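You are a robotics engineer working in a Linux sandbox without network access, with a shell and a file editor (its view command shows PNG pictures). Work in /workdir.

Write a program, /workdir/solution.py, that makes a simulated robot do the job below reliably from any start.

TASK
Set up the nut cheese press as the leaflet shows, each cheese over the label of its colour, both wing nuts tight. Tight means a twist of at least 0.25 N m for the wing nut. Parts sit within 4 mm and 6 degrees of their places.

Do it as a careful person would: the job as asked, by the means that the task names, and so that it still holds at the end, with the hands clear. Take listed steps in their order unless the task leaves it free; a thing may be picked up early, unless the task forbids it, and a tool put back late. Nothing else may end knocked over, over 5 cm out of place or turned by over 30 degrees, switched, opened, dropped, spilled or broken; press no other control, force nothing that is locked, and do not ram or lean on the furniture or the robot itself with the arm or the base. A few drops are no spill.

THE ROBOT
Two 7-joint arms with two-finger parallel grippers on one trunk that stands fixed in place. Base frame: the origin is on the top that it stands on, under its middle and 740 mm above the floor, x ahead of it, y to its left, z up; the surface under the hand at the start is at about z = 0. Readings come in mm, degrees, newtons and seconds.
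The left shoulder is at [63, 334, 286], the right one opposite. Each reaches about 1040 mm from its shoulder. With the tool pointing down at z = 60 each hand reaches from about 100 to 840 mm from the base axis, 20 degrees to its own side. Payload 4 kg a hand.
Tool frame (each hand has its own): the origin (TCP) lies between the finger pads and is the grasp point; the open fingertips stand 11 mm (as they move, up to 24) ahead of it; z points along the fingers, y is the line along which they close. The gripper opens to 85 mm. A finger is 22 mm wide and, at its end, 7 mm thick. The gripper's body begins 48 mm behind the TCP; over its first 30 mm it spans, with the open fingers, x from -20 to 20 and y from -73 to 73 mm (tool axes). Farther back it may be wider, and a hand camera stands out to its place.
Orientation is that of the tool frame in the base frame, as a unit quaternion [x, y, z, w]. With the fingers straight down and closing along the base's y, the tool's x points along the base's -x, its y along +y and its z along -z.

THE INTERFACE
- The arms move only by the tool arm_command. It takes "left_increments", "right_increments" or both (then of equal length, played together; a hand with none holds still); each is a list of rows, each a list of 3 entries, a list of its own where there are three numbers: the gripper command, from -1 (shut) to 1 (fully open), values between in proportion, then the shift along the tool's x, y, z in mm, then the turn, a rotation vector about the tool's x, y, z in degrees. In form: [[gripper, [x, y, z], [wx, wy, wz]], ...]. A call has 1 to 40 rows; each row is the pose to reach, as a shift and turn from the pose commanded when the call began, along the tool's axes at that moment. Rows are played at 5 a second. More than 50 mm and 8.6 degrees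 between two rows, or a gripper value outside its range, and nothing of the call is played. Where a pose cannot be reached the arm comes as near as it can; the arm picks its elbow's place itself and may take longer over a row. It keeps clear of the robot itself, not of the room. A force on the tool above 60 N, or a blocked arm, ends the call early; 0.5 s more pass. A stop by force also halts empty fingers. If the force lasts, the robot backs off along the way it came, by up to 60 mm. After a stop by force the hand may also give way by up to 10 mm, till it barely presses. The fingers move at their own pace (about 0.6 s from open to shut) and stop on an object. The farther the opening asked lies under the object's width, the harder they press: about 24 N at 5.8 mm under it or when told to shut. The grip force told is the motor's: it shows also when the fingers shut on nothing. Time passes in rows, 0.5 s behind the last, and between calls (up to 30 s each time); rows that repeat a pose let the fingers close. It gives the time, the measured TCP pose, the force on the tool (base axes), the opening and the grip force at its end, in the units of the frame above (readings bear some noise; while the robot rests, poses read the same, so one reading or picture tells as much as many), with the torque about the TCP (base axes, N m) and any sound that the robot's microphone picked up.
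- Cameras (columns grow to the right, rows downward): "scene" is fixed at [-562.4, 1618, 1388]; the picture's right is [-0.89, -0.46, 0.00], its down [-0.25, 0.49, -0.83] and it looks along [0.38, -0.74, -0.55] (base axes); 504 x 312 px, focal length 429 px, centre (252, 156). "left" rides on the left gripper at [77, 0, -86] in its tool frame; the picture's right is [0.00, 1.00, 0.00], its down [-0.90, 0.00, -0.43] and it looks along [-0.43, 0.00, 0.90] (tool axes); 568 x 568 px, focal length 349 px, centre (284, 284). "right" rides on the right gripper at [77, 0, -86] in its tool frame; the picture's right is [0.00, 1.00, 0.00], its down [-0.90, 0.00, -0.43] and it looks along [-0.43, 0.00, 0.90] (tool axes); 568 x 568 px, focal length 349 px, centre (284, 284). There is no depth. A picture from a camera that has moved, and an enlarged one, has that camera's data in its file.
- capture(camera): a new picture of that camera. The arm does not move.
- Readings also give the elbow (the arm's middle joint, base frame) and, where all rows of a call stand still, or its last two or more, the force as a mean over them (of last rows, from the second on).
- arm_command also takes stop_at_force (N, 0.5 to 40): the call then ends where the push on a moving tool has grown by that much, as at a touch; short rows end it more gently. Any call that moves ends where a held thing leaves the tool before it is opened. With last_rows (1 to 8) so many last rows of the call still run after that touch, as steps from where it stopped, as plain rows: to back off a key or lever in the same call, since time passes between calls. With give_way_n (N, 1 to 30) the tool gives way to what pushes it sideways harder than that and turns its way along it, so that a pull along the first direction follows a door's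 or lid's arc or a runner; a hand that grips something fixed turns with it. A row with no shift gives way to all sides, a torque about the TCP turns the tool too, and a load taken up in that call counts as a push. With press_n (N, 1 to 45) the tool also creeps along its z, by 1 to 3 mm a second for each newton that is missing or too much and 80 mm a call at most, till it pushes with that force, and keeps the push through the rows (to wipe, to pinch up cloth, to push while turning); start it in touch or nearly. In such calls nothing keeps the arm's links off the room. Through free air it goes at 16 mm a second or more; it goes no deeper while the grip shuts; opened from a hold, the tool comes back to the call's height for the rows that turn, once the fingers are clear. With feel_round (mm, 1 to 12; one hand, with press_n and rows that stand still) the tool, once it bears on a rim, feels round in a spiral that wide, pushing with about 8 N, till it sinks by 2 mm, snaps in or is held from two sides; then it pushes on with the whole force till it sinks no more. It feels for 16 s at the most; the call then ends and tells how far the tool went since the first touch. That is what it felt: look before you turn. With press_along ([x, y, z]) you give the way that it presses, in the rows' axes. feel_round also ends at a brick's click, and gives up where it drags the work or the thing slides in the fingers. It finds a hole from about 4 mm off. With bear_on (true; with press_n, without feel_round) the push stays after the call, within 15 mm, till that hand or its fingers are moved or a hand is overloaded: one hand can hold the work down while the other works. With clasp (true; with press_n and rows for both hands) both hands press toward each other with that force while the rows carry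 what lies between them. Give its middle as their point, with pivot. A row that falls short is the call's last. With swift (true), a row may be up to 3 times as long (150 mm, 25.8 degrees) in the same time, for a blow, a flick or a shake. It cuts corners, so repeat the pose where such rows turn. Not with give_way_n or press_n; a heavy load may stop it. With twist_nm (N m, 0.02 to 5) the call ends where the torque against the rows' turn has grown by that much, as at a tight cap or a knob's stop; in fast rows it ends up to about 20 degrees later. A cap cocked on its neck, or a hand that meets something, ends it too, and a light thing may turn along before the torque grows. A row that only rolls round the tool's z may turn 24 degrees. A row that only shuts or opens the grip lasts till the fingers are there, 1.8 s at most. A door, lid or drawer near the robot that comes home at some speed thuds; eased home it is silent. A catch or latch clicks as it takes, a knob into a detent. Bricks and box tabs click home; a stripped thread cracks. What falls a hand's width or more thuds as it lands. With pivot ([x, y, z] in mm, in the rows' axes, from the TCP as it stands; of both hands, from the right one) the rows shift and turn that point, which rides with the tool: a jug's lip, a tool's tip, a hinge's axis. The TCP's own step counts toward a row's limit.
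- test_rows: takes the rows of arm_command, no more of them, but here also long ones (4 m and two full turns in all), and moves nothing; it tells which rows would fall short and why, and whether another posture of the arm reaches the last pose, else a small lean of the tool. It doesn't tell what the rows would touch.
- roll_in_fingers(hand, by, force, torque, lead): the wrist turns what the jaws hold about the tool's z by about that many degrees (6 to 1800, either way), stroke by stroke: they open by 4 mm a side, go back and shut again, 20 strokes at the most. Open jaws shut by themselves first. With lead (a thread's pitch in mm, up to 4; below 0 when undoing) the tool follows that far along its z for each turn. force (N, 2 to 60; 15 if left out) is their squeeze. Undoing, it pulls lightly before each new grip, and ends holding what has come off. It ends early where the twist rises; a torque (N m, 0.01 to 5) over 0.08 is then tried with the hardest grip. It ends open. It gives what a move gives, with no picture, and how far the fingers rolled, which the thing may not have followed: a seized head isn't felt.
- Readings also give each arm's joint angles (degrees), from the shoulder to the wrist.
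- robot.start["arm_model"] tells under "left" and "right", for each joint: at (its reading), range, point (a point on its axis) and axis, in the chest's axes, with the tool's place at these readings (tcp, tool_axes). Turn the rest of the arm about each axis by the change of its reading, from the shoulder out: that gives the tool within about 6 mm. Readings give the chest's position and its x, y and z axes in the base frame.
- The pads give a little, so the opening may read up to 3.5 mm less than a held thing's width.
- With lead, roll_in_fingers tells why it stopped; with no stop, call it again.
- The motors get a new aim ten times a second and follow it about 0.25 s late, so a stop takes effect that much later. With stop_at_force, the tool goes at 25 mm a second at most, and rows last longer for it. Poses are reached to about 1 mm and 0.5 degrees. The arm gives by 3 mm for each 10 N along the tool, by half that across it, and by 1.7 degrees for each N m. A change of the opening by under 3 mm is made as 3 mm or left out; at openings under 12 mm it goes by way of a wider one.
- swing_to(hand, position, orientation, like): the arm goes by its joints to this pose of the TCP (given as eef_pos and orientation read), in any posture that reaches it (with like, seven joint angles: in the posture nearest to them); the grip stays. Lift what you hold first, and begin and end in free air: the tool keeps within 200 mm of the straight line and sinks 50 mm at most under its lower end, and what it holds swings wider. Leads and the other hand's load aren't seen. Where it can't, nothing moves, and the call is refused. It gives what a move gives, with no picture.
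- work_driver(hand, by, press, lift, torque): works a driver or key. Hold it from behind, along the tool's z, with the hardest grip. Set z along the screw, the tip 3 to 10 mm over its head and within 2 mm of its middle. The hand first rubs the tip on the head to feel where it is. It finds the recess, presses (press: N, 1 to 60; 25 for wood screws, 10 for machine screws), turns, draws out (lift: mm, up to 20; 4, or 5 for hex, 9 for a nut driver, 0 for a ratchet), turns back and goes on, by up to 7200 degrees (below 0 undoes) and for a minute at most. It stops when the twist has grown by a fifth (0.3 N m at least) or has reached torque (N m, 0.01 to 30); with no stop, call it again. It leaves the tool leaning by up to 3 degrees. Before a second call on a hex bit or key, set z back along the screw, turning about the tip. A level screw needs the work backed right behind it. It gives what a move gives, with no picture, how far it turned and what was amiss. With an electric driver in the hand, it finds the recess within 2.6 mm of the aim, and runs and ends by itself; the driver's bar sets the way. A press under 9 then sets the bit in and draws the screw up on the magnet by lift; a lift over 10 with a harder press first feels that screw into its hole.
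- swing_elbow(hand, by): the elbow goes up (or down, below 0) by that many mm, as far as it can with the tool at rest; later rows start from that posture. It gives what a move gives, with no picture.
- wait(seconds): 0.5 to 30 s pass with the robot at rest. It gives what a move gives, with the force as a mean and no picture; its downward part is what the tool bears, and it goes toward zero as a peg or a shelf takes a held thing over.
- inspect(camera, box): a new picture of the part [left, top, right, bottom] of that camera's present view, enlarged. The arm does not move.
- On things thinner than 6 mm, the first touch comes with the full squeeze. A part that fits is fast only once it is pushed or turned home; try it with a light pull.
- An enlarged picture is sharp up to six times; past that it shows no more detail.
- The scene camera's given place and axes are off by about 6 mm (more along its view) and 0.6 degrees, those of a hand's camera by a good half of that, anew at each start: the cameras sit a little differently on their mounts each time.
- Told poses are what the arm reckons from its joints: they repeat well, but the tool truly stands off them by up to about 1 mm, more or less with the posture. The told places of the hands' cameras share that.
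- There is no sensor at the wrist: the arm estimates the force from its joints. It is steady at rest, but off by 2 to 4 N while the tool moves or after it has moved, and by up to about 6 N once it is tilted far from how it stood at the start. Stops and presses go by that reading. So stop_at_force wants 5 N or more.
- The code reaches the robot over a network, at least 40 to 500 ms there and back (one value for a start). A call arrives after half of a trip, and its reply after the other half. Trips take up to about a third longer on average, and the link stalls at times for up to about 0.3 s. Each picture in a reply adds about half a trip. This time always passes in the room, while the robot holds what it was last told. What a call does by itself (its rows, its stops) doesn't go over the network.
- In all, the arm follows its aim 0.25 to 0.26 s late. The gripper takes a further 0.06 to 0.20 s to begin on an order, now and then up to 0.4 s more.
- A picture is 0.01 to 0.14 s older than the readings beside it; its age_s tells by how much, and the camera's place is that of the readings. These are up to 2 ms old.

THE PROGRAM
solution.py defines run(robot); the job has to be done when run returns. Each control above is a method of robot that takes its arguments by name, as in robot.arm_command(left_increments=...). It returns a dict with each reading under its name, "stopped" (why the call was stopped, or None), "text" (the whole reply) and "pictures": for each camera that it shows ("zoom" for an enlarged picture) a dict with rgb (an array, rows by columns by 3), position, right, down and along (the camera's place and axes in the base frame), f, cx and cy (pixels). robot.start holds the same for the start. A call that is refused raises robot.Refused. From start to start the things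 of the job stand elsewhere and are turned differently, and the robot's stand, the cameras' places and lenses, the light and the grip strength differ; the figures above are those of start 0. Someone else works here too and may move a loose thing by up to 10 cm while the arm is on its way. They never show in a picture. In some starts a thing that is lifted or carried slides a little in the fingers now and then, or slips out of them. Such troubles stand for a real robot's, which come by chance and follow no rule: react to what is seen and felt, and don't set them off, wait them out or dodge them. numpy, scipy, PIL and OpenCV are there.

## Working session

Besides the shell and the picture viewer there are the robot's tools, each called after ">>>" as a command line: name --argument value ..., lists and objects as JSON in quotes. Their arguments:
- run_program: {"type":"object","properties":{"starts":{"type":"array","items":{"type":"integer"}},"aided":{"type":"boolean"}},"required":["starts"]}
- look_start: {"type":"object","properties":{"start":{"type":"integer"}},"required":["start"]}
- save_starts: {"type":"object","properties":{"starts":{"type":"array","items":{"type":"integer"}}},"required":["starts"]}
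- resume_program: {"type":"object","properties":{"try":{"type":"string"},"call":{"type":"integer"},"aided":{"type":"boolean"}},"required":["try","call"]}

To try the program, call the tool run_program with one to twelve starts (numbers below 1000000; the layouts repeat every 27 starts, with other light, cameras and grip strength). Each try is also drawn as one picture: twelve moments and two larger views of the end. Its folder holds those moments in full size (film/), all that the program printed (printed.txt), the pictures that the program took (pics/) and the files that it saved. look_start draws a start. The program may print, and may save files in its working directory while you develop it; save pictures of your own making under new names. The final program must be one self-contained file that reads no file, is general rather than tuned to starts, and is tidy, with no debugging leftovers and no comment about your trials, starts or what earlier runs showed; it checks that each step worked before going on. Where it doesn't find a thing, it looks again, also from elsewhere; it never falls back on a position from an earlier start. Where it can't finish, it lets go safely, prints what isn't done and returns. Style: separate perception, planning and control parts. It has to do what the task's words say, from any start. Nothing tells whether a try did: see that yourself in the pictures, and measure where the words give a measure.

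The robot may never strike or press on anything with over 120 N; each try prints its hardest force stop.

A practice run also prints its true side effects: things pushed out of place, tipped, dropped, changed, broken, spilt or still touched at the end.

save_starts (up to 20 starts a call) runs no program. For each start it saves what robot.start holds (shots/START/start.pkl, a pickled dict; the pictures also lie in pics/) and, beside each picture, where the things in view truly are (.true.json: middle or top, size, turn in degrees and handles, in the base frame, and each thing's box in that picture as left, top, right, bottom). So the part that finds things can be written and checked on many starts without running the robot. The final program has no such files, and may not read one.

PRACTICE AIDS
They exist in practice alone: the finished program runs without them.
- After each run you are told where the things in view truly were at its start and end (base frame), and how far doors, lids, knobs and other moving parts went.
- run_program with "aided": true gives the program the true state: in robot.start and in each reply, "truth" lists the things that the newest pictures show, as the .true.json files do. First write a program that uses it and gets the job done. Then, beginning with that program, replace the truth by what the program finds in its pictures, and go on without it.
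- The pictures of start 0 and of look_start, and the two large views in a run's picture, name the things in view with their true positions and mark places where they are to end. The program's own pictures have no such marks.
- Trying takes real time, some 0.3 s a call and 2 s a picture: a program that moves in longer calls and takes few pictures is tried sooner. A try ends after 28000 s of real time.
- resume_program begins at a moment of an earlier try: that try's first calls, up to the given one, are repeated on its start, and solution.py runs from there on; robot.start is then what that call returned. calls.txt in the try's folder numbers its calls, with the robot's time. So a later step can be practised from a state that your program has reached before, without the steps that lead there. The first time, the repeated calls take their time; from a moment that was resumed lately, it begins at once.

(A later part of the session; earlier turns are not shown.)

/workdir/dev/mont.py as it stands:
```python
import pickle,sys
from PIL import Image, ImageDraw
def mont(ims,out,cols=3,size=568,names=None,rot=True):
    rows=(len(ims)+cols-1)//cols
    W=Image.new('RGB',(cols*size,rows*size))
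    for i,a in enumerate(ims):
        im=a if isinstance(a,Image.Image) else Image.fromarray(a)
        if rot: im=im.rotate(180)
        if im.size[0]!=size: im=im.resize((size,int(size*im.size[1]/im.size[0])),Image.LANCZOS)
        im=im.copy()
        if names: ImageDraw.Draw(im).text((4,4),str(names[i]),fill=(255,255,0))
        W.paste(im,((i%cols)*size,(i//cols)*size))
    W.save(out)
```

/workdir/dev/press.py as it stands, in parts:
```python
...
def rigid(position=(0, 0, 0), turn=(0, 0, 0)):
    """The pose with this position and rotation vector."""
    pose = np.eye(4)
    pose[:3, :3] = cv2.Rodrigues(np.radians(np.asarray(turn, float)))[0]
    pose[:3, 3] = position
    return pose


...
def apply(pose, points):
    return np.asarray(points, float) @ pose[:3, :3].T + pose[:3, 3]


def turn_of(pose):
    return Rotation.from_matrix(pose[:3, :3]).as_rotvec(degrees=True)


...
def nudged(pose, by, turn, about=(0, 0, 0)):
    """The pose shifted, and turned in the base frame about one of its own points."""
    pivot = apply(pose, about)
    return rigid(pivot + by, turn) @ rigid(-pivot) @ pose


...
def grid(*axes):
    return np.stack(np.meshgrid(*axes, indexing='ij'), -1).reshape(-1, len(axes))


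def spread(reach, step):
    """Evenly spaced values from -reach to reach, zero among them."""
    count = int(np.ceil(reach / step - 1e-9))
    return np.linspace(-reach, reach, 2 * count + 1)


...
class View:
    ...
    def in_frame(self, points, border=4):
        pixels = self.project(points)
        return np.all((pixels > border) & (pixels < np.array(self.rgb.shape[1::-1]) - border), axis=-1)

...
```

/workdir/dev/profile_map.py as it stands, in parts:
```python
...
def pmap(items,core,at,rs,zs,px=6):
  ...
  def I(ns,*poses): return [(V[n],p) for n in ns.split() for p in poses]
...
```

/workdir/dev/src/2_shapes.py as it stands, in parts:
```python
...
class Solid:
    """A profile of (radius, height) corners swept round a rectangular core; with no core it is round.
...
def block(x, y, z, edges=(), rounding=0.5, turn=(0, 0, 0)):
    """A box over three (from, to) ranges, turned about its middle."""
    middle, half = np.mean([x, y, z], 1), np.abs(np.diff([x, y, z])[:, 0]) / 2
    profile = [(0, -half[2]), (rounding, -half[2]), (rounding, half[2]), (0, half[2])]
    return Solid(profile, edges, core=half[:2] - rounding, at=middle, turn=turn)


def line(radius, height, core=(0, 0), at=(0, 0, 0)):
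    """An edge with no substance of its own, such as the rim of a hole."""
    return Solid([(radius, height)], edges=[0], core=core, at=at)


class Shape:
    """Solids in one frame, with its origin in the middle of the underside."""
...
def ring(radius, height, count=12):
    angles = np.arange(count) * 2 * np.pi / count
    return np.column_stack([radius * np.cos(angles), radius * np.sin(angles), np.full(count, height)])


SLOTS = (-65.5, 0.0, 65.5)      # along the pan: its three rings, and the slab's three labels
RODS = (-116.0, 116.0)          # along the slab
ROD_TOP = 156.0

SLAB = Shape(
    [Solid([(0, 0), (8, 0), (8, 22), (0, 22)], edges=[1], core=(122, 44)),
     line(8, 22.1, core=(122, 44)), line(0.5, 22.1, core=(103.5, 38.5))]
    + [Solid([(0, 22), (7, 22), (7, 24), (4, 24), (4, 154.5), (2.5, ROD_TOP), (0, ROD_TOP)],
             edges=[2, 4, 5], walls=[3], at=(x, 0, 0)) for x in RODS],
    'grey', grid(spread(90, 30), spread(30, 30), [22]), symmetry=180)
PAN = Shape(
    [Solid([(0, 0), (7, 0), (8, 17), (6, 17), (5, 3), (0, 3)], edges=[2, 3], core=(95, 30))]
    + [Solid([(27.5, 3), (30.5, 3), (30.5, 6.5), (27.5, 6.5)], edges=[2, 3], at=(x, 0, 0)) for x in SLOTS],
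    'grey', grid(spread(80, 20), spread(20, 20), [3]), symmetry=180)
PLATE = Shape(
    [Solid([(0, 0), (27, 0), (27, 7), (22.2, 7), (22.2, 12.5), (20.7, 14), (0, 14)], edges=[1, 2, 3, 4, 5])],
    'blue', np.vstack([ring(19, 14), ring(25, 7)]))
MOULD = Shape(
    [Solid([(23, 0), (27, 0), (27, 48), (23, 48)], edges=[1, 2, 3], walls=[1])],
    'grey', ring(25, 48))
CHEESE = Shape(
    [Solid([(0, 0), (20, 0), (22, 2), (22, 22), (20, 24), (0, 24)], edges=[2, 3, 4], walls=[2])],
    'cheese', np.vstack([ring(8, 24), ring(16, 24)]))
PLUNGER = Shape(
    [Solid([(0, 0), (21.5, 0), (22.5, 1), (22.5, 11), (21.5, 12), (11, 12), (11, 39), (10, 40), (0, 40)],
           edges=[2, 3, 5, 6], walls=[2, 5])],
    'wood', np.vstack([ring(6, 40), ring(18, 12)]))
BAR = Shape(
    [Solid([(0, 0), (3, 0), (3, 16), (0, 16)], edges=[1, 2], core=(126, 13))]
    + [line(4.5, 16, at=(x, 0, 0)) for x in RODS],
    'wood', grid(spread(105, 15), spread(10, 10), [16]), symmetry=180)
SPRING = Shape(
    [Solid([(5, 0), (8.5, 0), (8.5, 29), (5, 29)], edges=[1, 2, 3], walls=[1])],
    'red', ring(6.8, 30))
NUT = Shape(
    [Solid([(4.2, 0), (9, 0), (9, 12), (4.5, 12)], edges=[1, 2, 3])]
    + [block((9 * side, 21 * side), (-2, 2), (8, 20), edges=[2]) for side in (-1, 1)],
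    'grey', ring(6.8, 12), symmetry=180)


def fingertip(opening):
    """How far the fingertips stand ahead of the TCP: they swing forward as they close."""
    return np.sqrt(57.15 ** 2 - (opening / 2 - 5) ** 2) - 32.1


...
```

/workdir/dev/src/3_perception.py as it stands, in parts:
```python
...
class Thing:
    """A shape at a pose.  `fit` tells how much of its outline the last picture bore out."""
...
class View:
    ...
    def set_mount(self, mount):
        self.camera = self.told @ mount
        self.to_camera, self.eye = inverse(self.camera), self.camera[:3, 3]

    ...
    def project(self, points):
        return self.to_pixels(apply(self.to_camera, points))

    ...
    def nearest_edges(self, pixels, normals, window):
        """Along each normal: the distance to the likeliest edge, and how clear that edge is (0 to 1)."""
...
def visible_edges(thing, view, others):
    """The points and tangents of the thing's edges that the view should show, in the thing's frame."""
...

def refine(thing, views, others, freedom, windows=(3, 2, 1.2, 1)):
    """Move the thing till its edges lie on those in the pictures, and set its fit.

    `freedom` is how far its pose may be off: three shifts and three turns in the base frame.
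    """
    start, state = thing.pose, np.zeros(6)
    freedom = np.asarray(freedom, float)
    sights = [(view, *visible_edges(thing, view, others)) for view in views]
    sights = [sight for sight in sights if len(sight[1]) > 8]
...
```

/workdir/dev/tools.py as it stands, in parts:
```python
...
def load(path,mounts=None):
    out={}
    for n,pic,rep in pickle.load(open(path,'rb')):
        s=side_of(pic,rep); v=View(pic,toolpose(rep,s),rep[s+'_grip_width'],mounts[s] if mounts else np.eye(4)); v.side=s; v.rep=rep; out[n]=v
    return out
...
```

View /tmp/a.png

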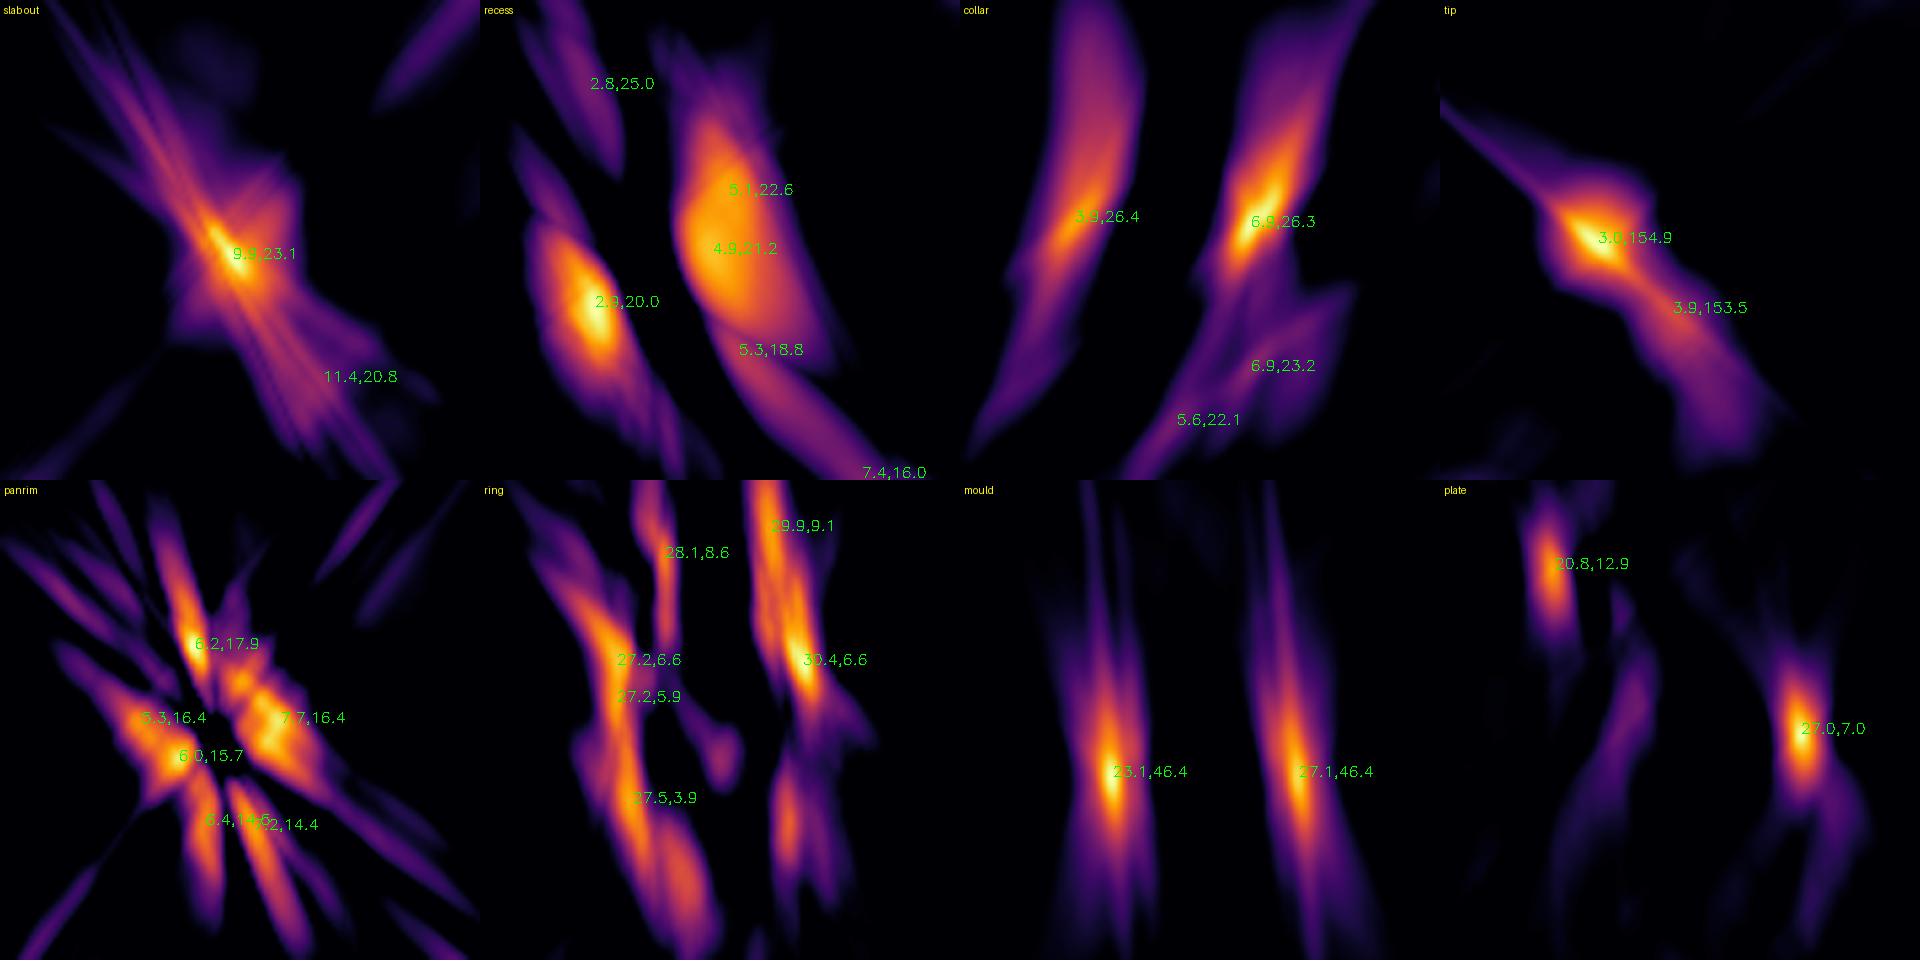

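View /tmp/b.png

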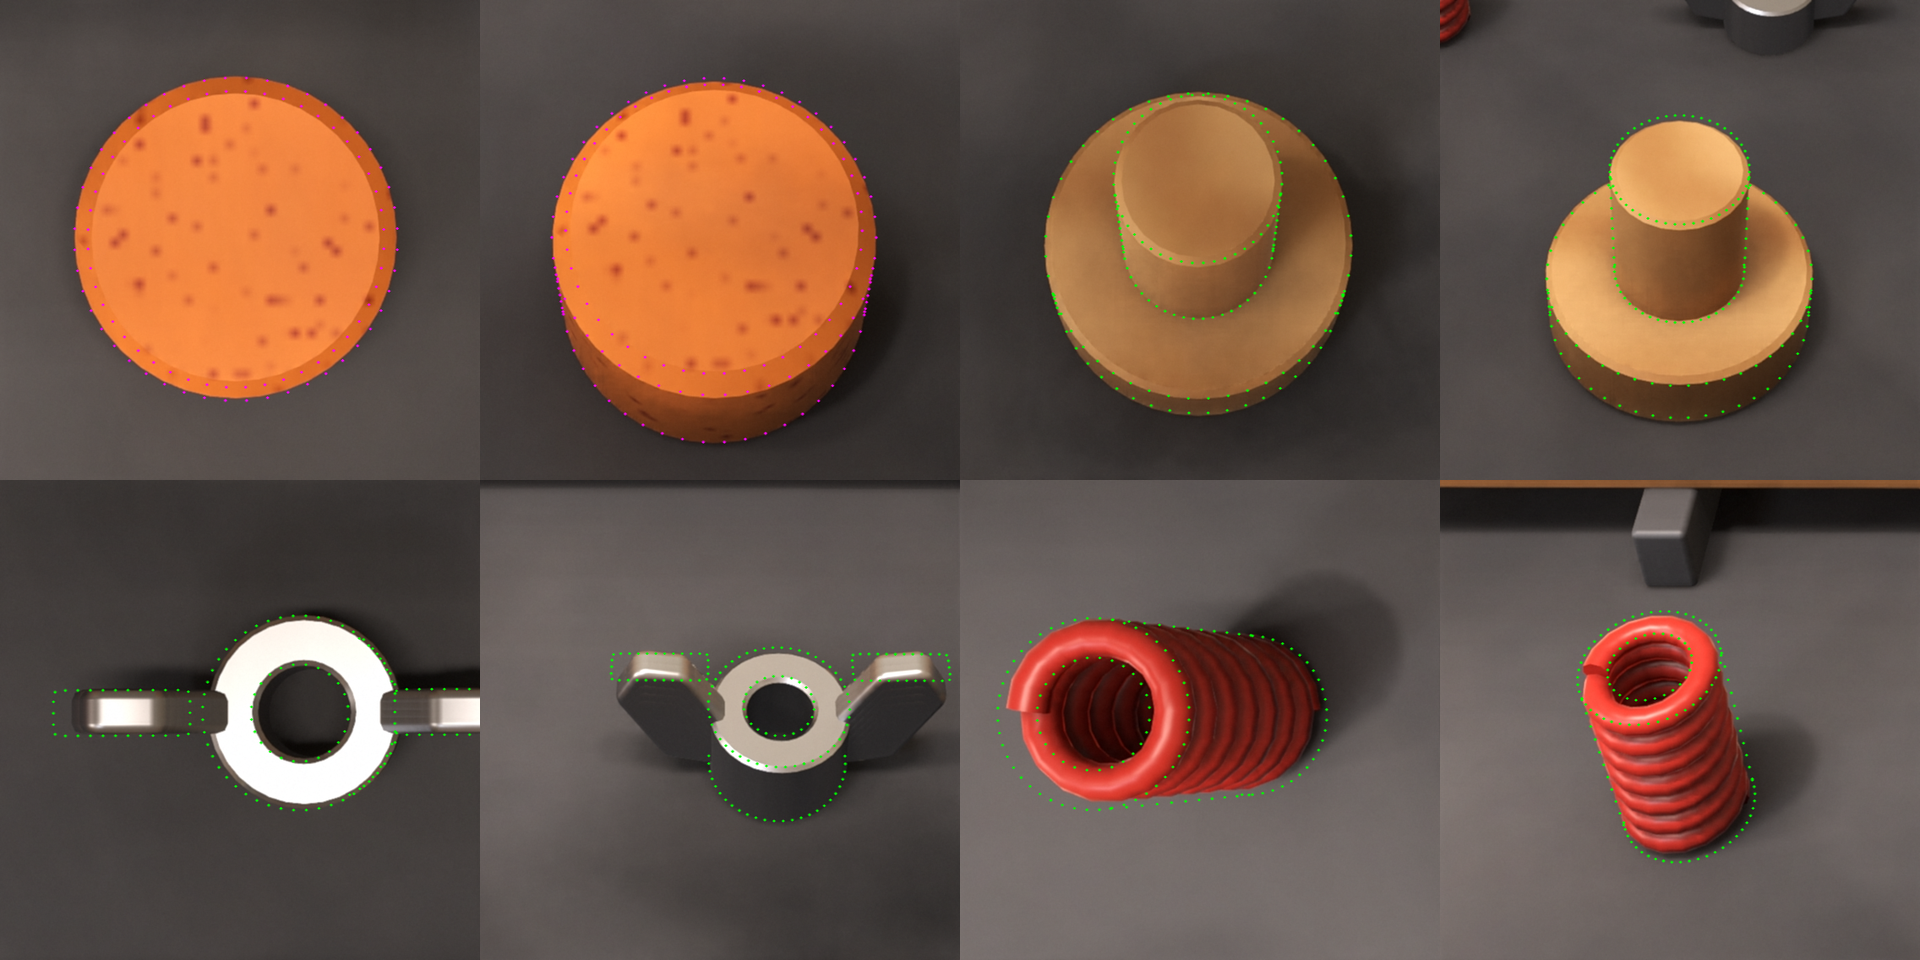

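```bash
cd /workdir && python3 - <<'EOF'
import re
p='dev/src/3_perception.py'; s=open(p).read()
s=s[:s.index('def refine(')]+'''def edge_gaps(thing, view, points, tangents, window):
    """For each edge point: its gap to the picture's edge, that edge's clarity, and how the gap answers
    to a shift and turn of the thing and to a shift and turn of the camera."""
    world = apply(thing.pose, points)
    pixels, normals = view.project(world), view.normals(world, tangents @ thing.pose[:3, :3].T)
    gap, clarity = view.nearest_edges(pixels, normals, window)
    shift = np.column_stack([((view.project(world + 0.1 * axis) - pixels) * normals).sum(1) / 0.1
                             for axis in np.eye(3)])
    axes = view.camera[:3, :3]
    of_thing = np.hstack([shift, np.radians(np.cross(world - thing.middle, shift))])
    of_camera = -np.hstack([shift @ axes, np.radians(np.cross(world - view.eye, shift)) @ axes])
    return gap, clarity, of_thing, of_camera


def refine(things, views, others, freedom, windows=(3, 2, 1.2, 1), mount_freedom=(0,) * 6):
    """Move the things till their edges lie on those in the pictures, and set their fits.

    `freedom` is how far a pose may be off: three shifts and three turns in the base frame.
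    With `mount_freedom` the camera's seat on the hand is corrected too.
    """
    scale = np.concatenate([np.broadcast_to(freedom, (len(things), 6)).ravel(), mount_freedom])
    poses, mounts = [thing.pose for thing in things], [view.mount for view in views]
    sights = [(k, view, *visible_edges(thing, view, [other for other in (*things, *others) if other is not thing]))
              for k, thing in enumerate(things) for view in views]
    sights = [sight for sight in sights if len(sight[2]) > 8]
    for thing in things:
        thing.fit = 0.0
    if not sights:
        return
    owner = np.concatenate([np.full(len(points), k) for k, _, points, _ in sights])
    share = np.concatenate([np.full(len(points), min(1, 60 / len(points))) for _, _, points, _ in sights])
    state = np.zeros(len(scale))
    for window in windows:
        found = [edge_gaps(things[k], view, points, tangents, window) for k, view, points, tangents in sights]
        gap, clarity, of_thing, of_camera = map(np.concatenate, zip(*found))
        slope = np.hstack([of_thing * (owner == k)[:, None] for k in range(len(things))] + [of_camera]) * scale
        step = np.zeros(len(scale))
        for _ in range(4):
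            weight = share * clarity / (1 + ((gap - slope @ step) / (0.6 * window)) ** 2)
            normal = slope.T @ (slope * weight[:, None]) + np.eye(len(scale))
            step = np.linalg.solve(normal, slope.T @ (weight * gap) - state)
        state += step
        *moves, seat = (state * scale).reshape(-1, 2, 3)
        for thing, pose, move in zip(things, poses, moves):
            thing.pose = nudged(pose, *move, thing.shape.middle)
        for view, mount in zip(views, mounts):
            view.set_mount(mount @ rigid(*seat))
    agreement = clarity * np.exp(-0.5 * ((gap - slope @ step) / 1.2) ** 2)
    for k in np.unique(owner):
        things[k].fit = float(agreement[owner == k].mean())
'''
s=s.replace("        self.camera = self.told @ mount\n","        self.mount, self.camera = mount, self.told @ mount\n")
open(p,'w').write(s)
p='dev/src/2_shapes.py'; s=open(p).read()
a=s.index('SLAB = Shape('); b=s.index('def fingertip')
s=s[:a]+'''SLAB = Shape(
    [Solid([(0, 0), (10, 0), (10, 19), (0, 19)], edges=[1], core=(120, 42)),
     Solid([(4, 19), (10, 19), (10, 24), (4, 24)], edges=[2], core=(120, 42)),
     line(0.5, 22.5, core=(104.5, 39.5))]
    + [Solid([(0, 19), (7, 19), (7, 27), (4, 27), (4, 154.5), (3, ROD_TOP), (0, ROD_TOP)],
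             edges=[2, 5], walls=[3], at=(x, 0, 0)) for x in RODS],
    'grey', grid(spread(90, 30), spread(30, 30), [19]), symmetry=180)
PAN = Shape(
    [Solid([(0, 0), (6, 0), (7.8, 17.3), (5.6, 17.3), (4, 4), (0, 4)], edges=[2, 3], core=(95, 30))]
    + [Solid([(27.3, 4), (30.4, 4), (30.4, 7.4), (27.3, 7.4)], edges=[2, 3], at=(x, 0, 0)) for x in SLOTS],
    'grey', grid(spread(80, 20), spread(20, 20), [4]), symmetry=180)
PLATE = Shape(
    [Solid([(0, 0), (27, 0), (27, 8), (22.3, 8), (22.3, 12), (20.8, 14), (0, 14)], edges=[1, 2, 3, 4, 5])],
    'blue', np.vstack([ring(19, 14), ring(25, 8)]))
MOULD = Shape(
    [Solid([(23.1, 0), (27, 0), (27, 47.5), (23.1, 47.5)], edges=[1, 2, 3], walls=[1])],
    'grey', ring(25, 48))
CHEESE = Shape(
    [Solid([(0, 0), (19.5, 0), (22, 2.5), (22, 21.5), (19.5, 24), (0, 24)], edges=[2, 3, 4], walls=[2])],
    'cheese', np.vstack([ring(8, 24), ring(16, 24)]))
PLUNGER = Shape(
    [Solid([(0, 0), (21.5, 0), (22.5, 1), (22.5, 11), (21.5, 12), (11, 12), (11, 39), (10, 40), (0, 40)],
           edges=[2, 3, 5, 6], walls=[2, 5])],
    'wood', np.vstack([ring(6, 40), ring(18, 12)]))
BAR = Shape(
    [Solid([(0, 0), (3, 0), (3, 16), (0, 16)], edges=[1, 2], core=(126, 13))]
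    + [line(4.5, 16, at=(x, 0, 0)) for x in RODS],
    'wood', grid(spread(105, 15), spread(10, 10), [16]), symmetry=180)
SPRING = Shape(
    [Solid([(4.9, 1), (8.1, 1), (8.1, 27.5), (4.9, 27.5)], edges=[1, 2, 3], walls=[1])],
    'red', ring(6.5, 29))
NUT = Shape(
    [Solid([(4.3, 0), (8.9, 0), (8.9, 11.5), (4.3, 11.5)], edges=[1, 2, 3])]
    + [block((7 * side, 21 * side), (-2, 2), (10.5, 17.5), edges=[1, 2], turn=(0, -48 * side, 0))
       for side in (-1, 1)],
    'grey', ring(6.7, 12), symmetry=180)


'''+s[b:]
open(p,'w').write(s)
EOF
cat >> dev/tools.py <<'EOF'
KIND={'slab':SLAB,'pan':PAN,'plate':PLATE,'mould':MOULD,'nut cheese':CHEESE,'plunger':PLUNGER,'bar':BAR,'spring':SPRING}
def true_things(truth):
    out=[]
    for t in truth:
        sh=[v for k,v in KIND.items() if k in t['name']]
        if not sh: continue
        z=t['foot_top_z'][0]
        th=Thing(t['name'],sh[0],rigid((*t['centre'][:2],z),(0,0,t['yaw']))); th.true=t; out.append(th)
    return out
MF=(1.5,1.5,4,.3,.3,.3)
EOF
cat > /tmp/t2.py <<'EOF'
import sys,time; sys.path.insert(0,'/workdir/dev')
from tools import *
M={}
for s in (0,2,3,4,5,6,7,8,9,10,11,12):
    V=load(f'runs/008_start{s}/log.pkl'); M[s]={}
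    for side,ns,alln,kinds in (('left','l0 l1 l2','l0 l1 l2 pan plate',(PLATE,MOULD)),('right','r0 r1 r2 r3','r0 r1 r2 r3 cheese plunger spring nut bar0 bar1',(CHEESE,PLUNGER))):
        res=[]
        for names in (ns,alln):
            vs=[V[n] for n in names.split()]
            for v in vs: v.set_mount(np.eye(4))
            T=[t for t in true_things(vs[0].rep['truth']) if t.shape in kinds]
            t0=time.time(); refine(T,vs,[],[3,3,0,0,0,0],(7,5,4,3,2,1.5,1,1),MF); dt=time.time()-t0
            e=np.array([t.pose[:2,3]-t.true['centre'][:2] for t in T]); m=vs[0].mount; res.append(m)
            print(s,side[0],m[:3,3],turn_of(m),'err',e.mean(0),'sd',e.std(0),'fit',np.array([t.fit for t in T]),'%.1f'%dt)
        M[s][side]=m
pickle.dump(M,open('/tmp/mounts.pkl','wb'))
EOF
python3 /tmp/t2.py
```

```text
0 l [-0.11 -2.35 -1.81] [ 0.4  -0.04  0.01] err [-0.33  0.69] sd [0.24 0.29] fit [0.76 0.9  0.84 0.88 0.82 0.87] 0.3
0 l [-0.39 -2.56 -1.92] [ 0.36 -0.04  0.19] err [-0.38  0.84] sd [0.31 0.19] fit [0.76 0.88 0.81 0.85 0.8  0.83] 0.4
0 r [1.85 1.1  1.37] [ 0.48  0.19 -0.03] err [0.31 0.64] sd [0.38 0.17] fit [0.75 0.75 0.74 0.74 0.74 0.72] 0.3
0 r [1.45 1.77 1.18] [ 0.57  0.29 -0.19] err [0.29 0.43] sd [0.19 0.21] fit [0.78 0.67 0.76 0.73 0.65 0.69] 0.7
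2 l [-2.97 -1.23 -3.43] [-0.46 -0.44 -0.14] err [ 0.36 -0.24] sd [0.42 0.29] fit [0.83 0.92 0.89 0.9  0.87 0.87] 0.2
2 l [-2.56 -0.85 -3.68] [-0.41 -0.56  0.02] err [ 0.35 -0.1 ] sd [0.21 0.41] fit [0.82 0.9  0.85 0.86 0.83 0.81] 0.4
2 r [0.08 4.47 1.39] [-0.41 -0.19  0.05] err [0.68 0.48] sd [0.44 0.36] fit [0.76 0.77 0.74 0.73 0.74 0.75] 0.3
2 r [-0.33  4.97  1.35] [-0.33 -0.22  0.3 ] err [0.84 0.78] sd [0.28 0.28] fit [0.78 0.76 0.76 0.72 0.73 0.69] 0.7
3 l [ 2.39 -1.24 -8.04] [ 0.01  0.24 -0.11] err [-0.55 -0.37] sd [0.11 0.13] fit [0.81 0.89 0.91 0.91 0.88 0.85] 0.2
3 l [ 2.11 -0.05 -8.16] [ 0.21  0.29 -0.04] err [-0.66 -0.4 ] sd [0.18 0.13] fit [0.8  0.87 0.86 0.86 0.85 0.82] 0.4
3 r [-2.6   1.89 -2.25] [-0.02  0.06  0.31] err [ 0.2  -0.21] sd [0.39 0.33] fit [0.72 0.71 0.69 0.69 0.71 0.73] 0.3
3 r [-2.64  2.4  -3.04] [ 0.02  0.14 -0.  ] err [ 0.26 -0.5 ] sd [0.22 0.18] fit [0.73 0.7  0.71 0.67 0.65 0.67] 0.7
4 l [0.14 1.43 0.98] [-0.05  0.21  0.02] err [0.25 0.62] sd [0.42 0.3 ] fit [0.69 0.88 0.77 0.89 0.78 0.84] 0.2
4 l [-0.15  2.2   0.02] [0.03 0.22 0.19] err [0.08 0.86] sd [0.26 0.27] fit [0.71 0.87 0.75 0.86 0.74 0.79] 0.4
4 r [-0.57 -0.46  2.9 ] [-0.06 -0.11 -0.31] err [ 0.86 -0.04] sd [0.32 0.35] fit [0.78 0.79 0.8  0.75 0.75 0.77] 0.3
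4 r [-1.29 -0.4   2.29] [-0.09 -0.09  0.08] err [0.66 0.48] sd [0.25 0.28] fit [0.77 0.73 0.81 0.75 0.66 0.74] 0.7
5 l [ 1.34 -2.27 -3.01] [ 0.23 -0.38  0.3 ] err [-0.13  0.84] sd [0.36 0.32] fit [0.69 0.9  0.77 0.9  0.79 0.82] 0.2
5 l [ 0.85 -2.64 -3.85] [ 0.11 -0.32  0.42] err [-0.3   0.96] sd [0.33 0.3 ] fit [0.71 0.85 0.76 0.86 0.75 0.78] 0.4
5 r [-0.86  1.2  -2.78] [ 0.24  0.15 -0.46] err [-0.03 -0.66] sd [0.72 0.41] fit [0.81 0.72 0.78 0.69 0.72 0.75] 0.3
5 r [-1.04  0.73 -2.17] [ 0.17  0.12 -0.17] err [ 0.02 -0.41] sd [0.42 0.25] fit [0.82 0.68 0.81 0.7  0.73 0.71] 0.7
6 l [-2.52 -0.92  0.7 ] [-0.03 -0.42  0.24] err [1.39 0.89] sd [0.46 0.57] fit [0.79 0.91 0.91 0.9  0.88 0.84] 0.2
6 l [-2.61 -0.42  1.47] [ 0.08 -0.21 -0.38] err [1.08 0.19] sd [0.46 0.16] fit [0.79 0.88 0.86 0.87 0.82 0.78] 0.4
6 r [-0.96 -0.93 -3.06] [-0.01  0.34  0.26] err [ 0.76 -0.87] sd [0.19 0.24] fit [0.79 0.78 0.76 0.72 0.75 0.76] 0.3
6 r [-0.56 -0.75 -2.85] [0.04 0.2  0.55] err [ 0.78 -0.51] sd [0.31 0.18] fit [0.81 0.74 0.78 0.74 0.77 0.72] 0.7
7 l [ 1.16  1.87 -2.53] [-0.04 -0.16  0.24] err [-0.43  0.6 ] sd [0.28 0.39] fit [0.74 0.9  0.84 0.87 0.82 0.81] 0.2
7 l [ 0.67  2.65 -2.94] [ 0.07 -0.03  0.13] err [-0.61  0.46] sd [0.27 0.18] fit [0.75 0.88 0.8  0.84 0.79 0.76] 0.4
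7 r [2.23 0.44 2.42] [0.12 0.21 0.23] err [-0.31  0.5 ] sd [0.23 0.21] fit [0.8  0.79 0.75 0.72 0.76 0.76] 0.3
7 r [2.27 0.57 2.1 ] [0.12 0.18 0.29] err [-0.4   0.59] sd [0.21 0.21] fit [0.82 0.79 0.76 0.74 0.77 0.72] 0.7
8 l [-0.39 -0.33 -1.75] [-0.25 -0.09 -0.23] err [-0.38  0.75] sd [0.11 0.26] fit [0.68 0.89 0.76 0.88 0.77 0.86] 0.2
8 l [-0.95  0.63 -1.97] [-0.1   0.01 -0.15] err [-0.55  0.73] sd [0.1  0.18] fit [0.7  0.87 0.74 0.85 0.75 0.82] 0.4
8 r [4.82 1.38 3.38] [-0.09  0.03 -0.15] err [-1.53 -0.06] sd [0.3 0.5] fit [0.79 0.82 0.79 0.73 0.77 0.78] 0.3
8 r [6.21 2.5  3.98] [ 0.12 -0.24 -0.03] err [-1.13  0.17] sd [0.29 0.44] fit [0.73 0.82 0.78 0.76 0.71 0.77] 0.6
9 l [ 0.84 -2.22 -2.75] [-0.04 -0.2  -0.07] err [0.35 0.36] sd [0.32 0.23] fit [0.74 0.89 0.82 0.86 0.84 0.83] 0.2
9 l [ 0.76 -2.22 -2.7 ] [-0.04 -0.31  0.37] err [0.3  0.86] sd [0.23 0.2 ] fit [0.75 0.86 0.8  0.84 0.82 0.76] 0.4
9 r [4.46 3.26 6.33] [ 0.13 -0.07  0.09] err [-1.11  1.05] sd [0.18 0.18] fit [0.7  0.75 0.7  0.72 0.71 0.72] 0.3
9 r [3.9  3.59 6.19] [ 0.21 -0.01  0.29] err [-0.89  1.09] sd [0.29 0.22] fit [0.72 0.66 0.72 0.71 0.64 0.68] 0.7
10 l [ 2.52  0.02 -0.01] [-0.12  0.21 -0.26] err [0.05 0.58] sd [0.24 0.33] fit [0.71 0.9  0.82 0.91 0.83 0.91] 0.2
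10 l [ 2.64  0.27 -0.33] [-0.1   0.17 -0.19] err [0.02 0.65] sd [0.24 0.32] fit [0.73 0.89 0.79 0.89 0.8  0.86] 0.4
10 r [ 2.51 -0.66  3.69] [0.5  0.22 0.66] err [-0.24 -1.02] sd [0.21 0.25] fit [0.78 0.77 0.79 0.77 0.75 0.77] 0.3
10 r [ 1.8  -1.04  4.16] [0.45 0.34 0.67] err [-0.14 -0.97] sd [0.23 0.18] fit [0.82 0.74 0.8  0.75 0.78 0.72] 0.7
11 l [2.37 0.57 1.91] [ 0.07  0.25 -0.14] err [-0.01 -0.08] sd [0.25 0.37] fit [0.75 0.88 0.88 0.87 0.87 0.81] 0.2
11 l [2.23 2.   1.99] [ 0.32  0.28 -0.09] err [-0.13 -0.17] sd [0.25 0.34] fit [0.75 0.85 0.82 0.82 0.82 0.76] 0.4
11 r [ 0.64  3.05 -3.02] [ 0.27  0.2  -0.1 ] err [0.2  0.55] sd [0.24 0.16] fit [0.8  0.79 0.76 0.72 0.76 0.78] 0.3
11 r [ 0.28  3.16 -3.1 ] [ 0.3   0.29 -0.15] err [0.34 0.49] sd [0.19 0.17] fit [0.79 0.75 0.78 0.74 0.69 0.73] 0.7
12 l [ 3.08 -2.18  1.53] [-0.27 -0.11 -0.1 ] err [-0.35  0.01] sd [0.35 0.33] fit [0.65 0.88 0.74 0.86 0.78 0.83] 0.2
12 l [ 3.19 -1.75  1.65] [-0.18 -0.07 -0.3 ] err [-0.41 -0.15] sd [0.11 0.14] fit [0.67 0.87 0.72 0.83 0.75 0.79] 0.4
12 r [-3.35  0.91  1.63] [-0.01  0.26 -0.07] err [-1.04  0.46] sd [0.24 0.27] fit [0.77 0.77 0.78 0.73 0.75 0.73] 0.3
12 r [-3.2   1.69  1.52] [0.13 0.21 0.03] err [-0.92  0.53] sd [0.2  0.28] fit [0.78 0.74 0.79 0.73 0.73 0.68] 0.7
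```

```bash
cd /workdir && cat > /tmp/t3.py <<'EOF'
import sys,time; sys.path.insert(0,'/workdir/dev')
from tools import *
from profile_map import pmap
import collections
M=pickle.load(open('/tmp/mounts.pkl','rb')); I=collections.defaultdict(list); COL=collections.defaultdict(list)
for s in (0,3,5,6,9,10,11,12):
    V=load(f'runs/008_start{s}/log.pkl',M[s])
    T=true_things(V['r1'].rep['truth'])+[t for t in true_things(V['l0'].rep['truth']) if t.shape in (PAN,PLATE,MOULD,SLAB)]
    p=[t for t in T if t.shape is PLUNGER][1]; F=p.pose@rigid(turn=(0,0,90))
    T+=[Thing('nut',NUT,F@rigid((70,y,0),(0,0,90))) for y in (-17.5,-92)]+[Thing('spring',SPRING,F@rigid((70,50,0)))]
    for t in T:
        names={CHEESE:'r2 r3 cheese plunger',PLUNGER:'r2 r3 cheese plunger spring nut',NUT:'r2 r3 plunger spring nut bar0 bar1',SPRING:'r2 r3 plunger spring nut bar0 bar1',BAR:'r0 r1 bar0 bar1 spring nut',PAN:'l0 l1 l2 pan plate',SLAB:'mid label slabL',PLATE:'l1 l2 pan plate mould',MOULD:'l0 l1 l2 plate'}[t.shape]
        if t.shape is BAR and t.true['tilt']>0: continue
        vs=[V[n] for n in names.split()]
        refine([t],vs,[x for x in T if np.linalg.norm(x.middle-t.middle)>5],[2,2,0,0,0,1],(4,3,2,1.5,1,1))
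        if t.shape in (NUT,SPRING,BAR,SLAB,PAN): print(s,t.name,t.pose[:3,3],'%.2f'%t.fit,end='; ')
        if t.fit>.3: I[t.shape]+=[(v,t.pose) for v in vs if v.in_frame(t.middle)]
    print()
def A(a,b,n=50): return np.linspace(a,b,n)
both=lambda L:L+[(v,p@rigid(turn=(0,0,180))) for v,p in L]
Z=(0,0),(0,0,0)
J={'cheese':(I[CHEESE],*Z,A(16,25),A(18,27)),'cheese low':(I[CHEESE],*Z,A(16,25),A(-3,7)),'disc':(I[PLUNGER],*Z,A(18,26),A(-2,15)),'stem':(I[PLUNGER],*Z,A(7,15),A(35,43)),'nut':(I[NUT],*Z,A(2,11),A(7,16)),'spring':(I[SPRING],*Z,A(2,11),A(22,33)),
'bar':(I[BAR],(126,13),(0,0,0),A(-.5,6),A(11,20)),'hole':(both(I[BAR]),(0,0),(116,0,0),A(2,8),A(11,20)),'plate':(I[PLATE],*Z,A(18,30),A(5,17)),'mould':(I[MOULD],*Z,A(20,30),A(43,52)),'tip':(both(I[SLAB]),(0,0),(116,0,0),A(1,7),A(150,160)),'recess':(I[SLAB],(100,35),(0,0,0),A(1,9),A(16,27)),
'slab':(I[SLAB],(120,42),(0,0,0),A(6,14),A(19,28)),'rim':(I[PAN],(95,30),(0,0,0),A(3,11),A(12,21)),'ring':(I[PAN],*Z,A(25,33),A(1,11))}
mont([pmap(*j) for j in J.values()],'/tmp/a.png',5,360,list(J),rot=False)
EOF
time python3 /tmp/t3.py
```

```text
0 press slab [382.06 -22.66   0.  ] 0.73; 0 drip pan [449.96 273.27   4.  ] 0.78; 0 press spring [ 496.1  -100.29    0.  ] 0.66; 0 press slab [382.06 -22.66   0.  ] 0.73; 0 drip pan [449.96 273.27   4.  ] 0.78; 0 nut [ 418.3  -337.49    4.  ] 0.57; 0 nut [ 418.39 -411.44    4.  ] 0.55; 0 spring [ 418.35 -269.21    4.  ] 0.70; 
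3 press slab [344.59 -20.32   0.  ] 0.79; 3 drip pan [454.5  279.38   4.  ] 0.79; 3 press spring [474.87 -81.98   0.  ] 0.38; 3 press slab [344.59 -20.32   0.  ] 0.79; 3 drip pan [454.5  279.38   4.  ] 0.79; 3 nut [ 414.19 -354.27    4.  ] 0.55; 3 nut [ 412.22 -428.18    4.  ] 0.54; 3 spring [ 416.07 -285.98    4.  ] 0.71; 
5 press slab [351.78 -21.74   0.  ] 0.67; 5 drip pan [431.44 289.78   4.  ] 0.76; 5 press bar [ 474.53 -336.52   16.  ] 0.82; 5 press spring [454.83 -77.98   0.  ] 0.60; 5 press slab [351.78 -21.74   0.  ] 0.67; 5 drip pan [431.44 289.78   4.  ] 0.76; 5 nut [ 411.95 -352.09    4.  ] 0.57; 5 nut [ 409.02 -426.05    4.  ] 0.54; 5 spring [ 414.68 -284.05    4.  ] 0.63; 
6 press slab [361.56 -18.24   0.  ] 0.81; 6 drip pan [450.23 299.87   4.  ] 0.78; 6 press bar [ 459.58 -354.04   16.  ] 0.87; 6 press spring [479. 114.   0.] 0.00; 6 press slab [361.56 -18.24   0.  ] 0.81; 6 drip pan [450.23 299.87   4.  ] 0.78; 6 nut [ 418.59 -338.72    4.  ] 0.61; 6 nut [ 418.39 -412.59    4.  ] 0.58; 6 spring [ 418.8  -270.38    4.  ] 0.72; 
9 press slab [348.97 -14.8    0.  ] 0.74; 9 drip pan [432.91 274.44   4.  ] 0.72; 9 press spring [484.75 -58.51   0.  ] 0.54; 9 press slab [348.97 -14.8    0.  ] 0.74; 9 drip pan [432.91 274.44   4.  ] 0.72; 9 nut [ 415.53 -338.55    4.  ] 0.54; 9 nut [ 417.25 -412.48    4.  ] 0.53; 9 spring [ 414.09 -269.89    4.  ] 0.69; 
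10 press slab [373.42 -33.98   0.  ] 0.79; 10 drip pan [453.48 305.85   4.  ] 0.77; 10 press bar [ 479.67 -321.16   16.  ] 0.88; 10 press spring [490.39  37.52   0.  ] 0.65; 10 press slab [373.42 -33.98   0.  ] 0.79; 10 drip pan [453.48 305.85   4.  ] 0.77; 10 nut [ 417.7  -338.98    4.  ] 0.60; 10 nut [ 417.68 -412.83    4.  ] 0.59; 10 spring [ 417.8  -270.74    4.  ] 0.71; 
11 press slab [346.24 -20.48   0.  ] 0.78; 11 drip pan [435.9  291.95   4.  ] 0.77; 11 press spring [445.12  38.37   0.  ] 0.14; 11 press slab [346.24 -20.48   0.  ] 0.78; 11 drip pan [435.9  291.95   4.  ] 0.77; 11 nut [ 418.25 -337.53    4.  ] 0.59; 11 nut [ 418.26 -411.44    4.  ] 0.58; 11 spring [ 418.3  -269.26    4.  ] 0.71; 
12 press slab [360.34 -11.61   0.  ] 0.75; 12 drip pan [449.33 301.76   4.  ] 0.74; 12 press bar [ 478.96 -319.39   16.  ] 0.85; 12 press spring [454.58  45.25   0.  ] 0.29; 12 press slab [360.34 -11.61   0.  ] 0.75; 12 drip pan [449.33 301.76   4.  ] 0.74; 12 nut [ 416.95 -337.29    4.  ] 0.59; 12 nut [ 417.01 -411.12    4.  ] 0.57; 12 spring [ 416.96 -268.94    4.  ] 0.71; 
real	0m53.638s
user	0m53.346s
sys	0m2.322s
```

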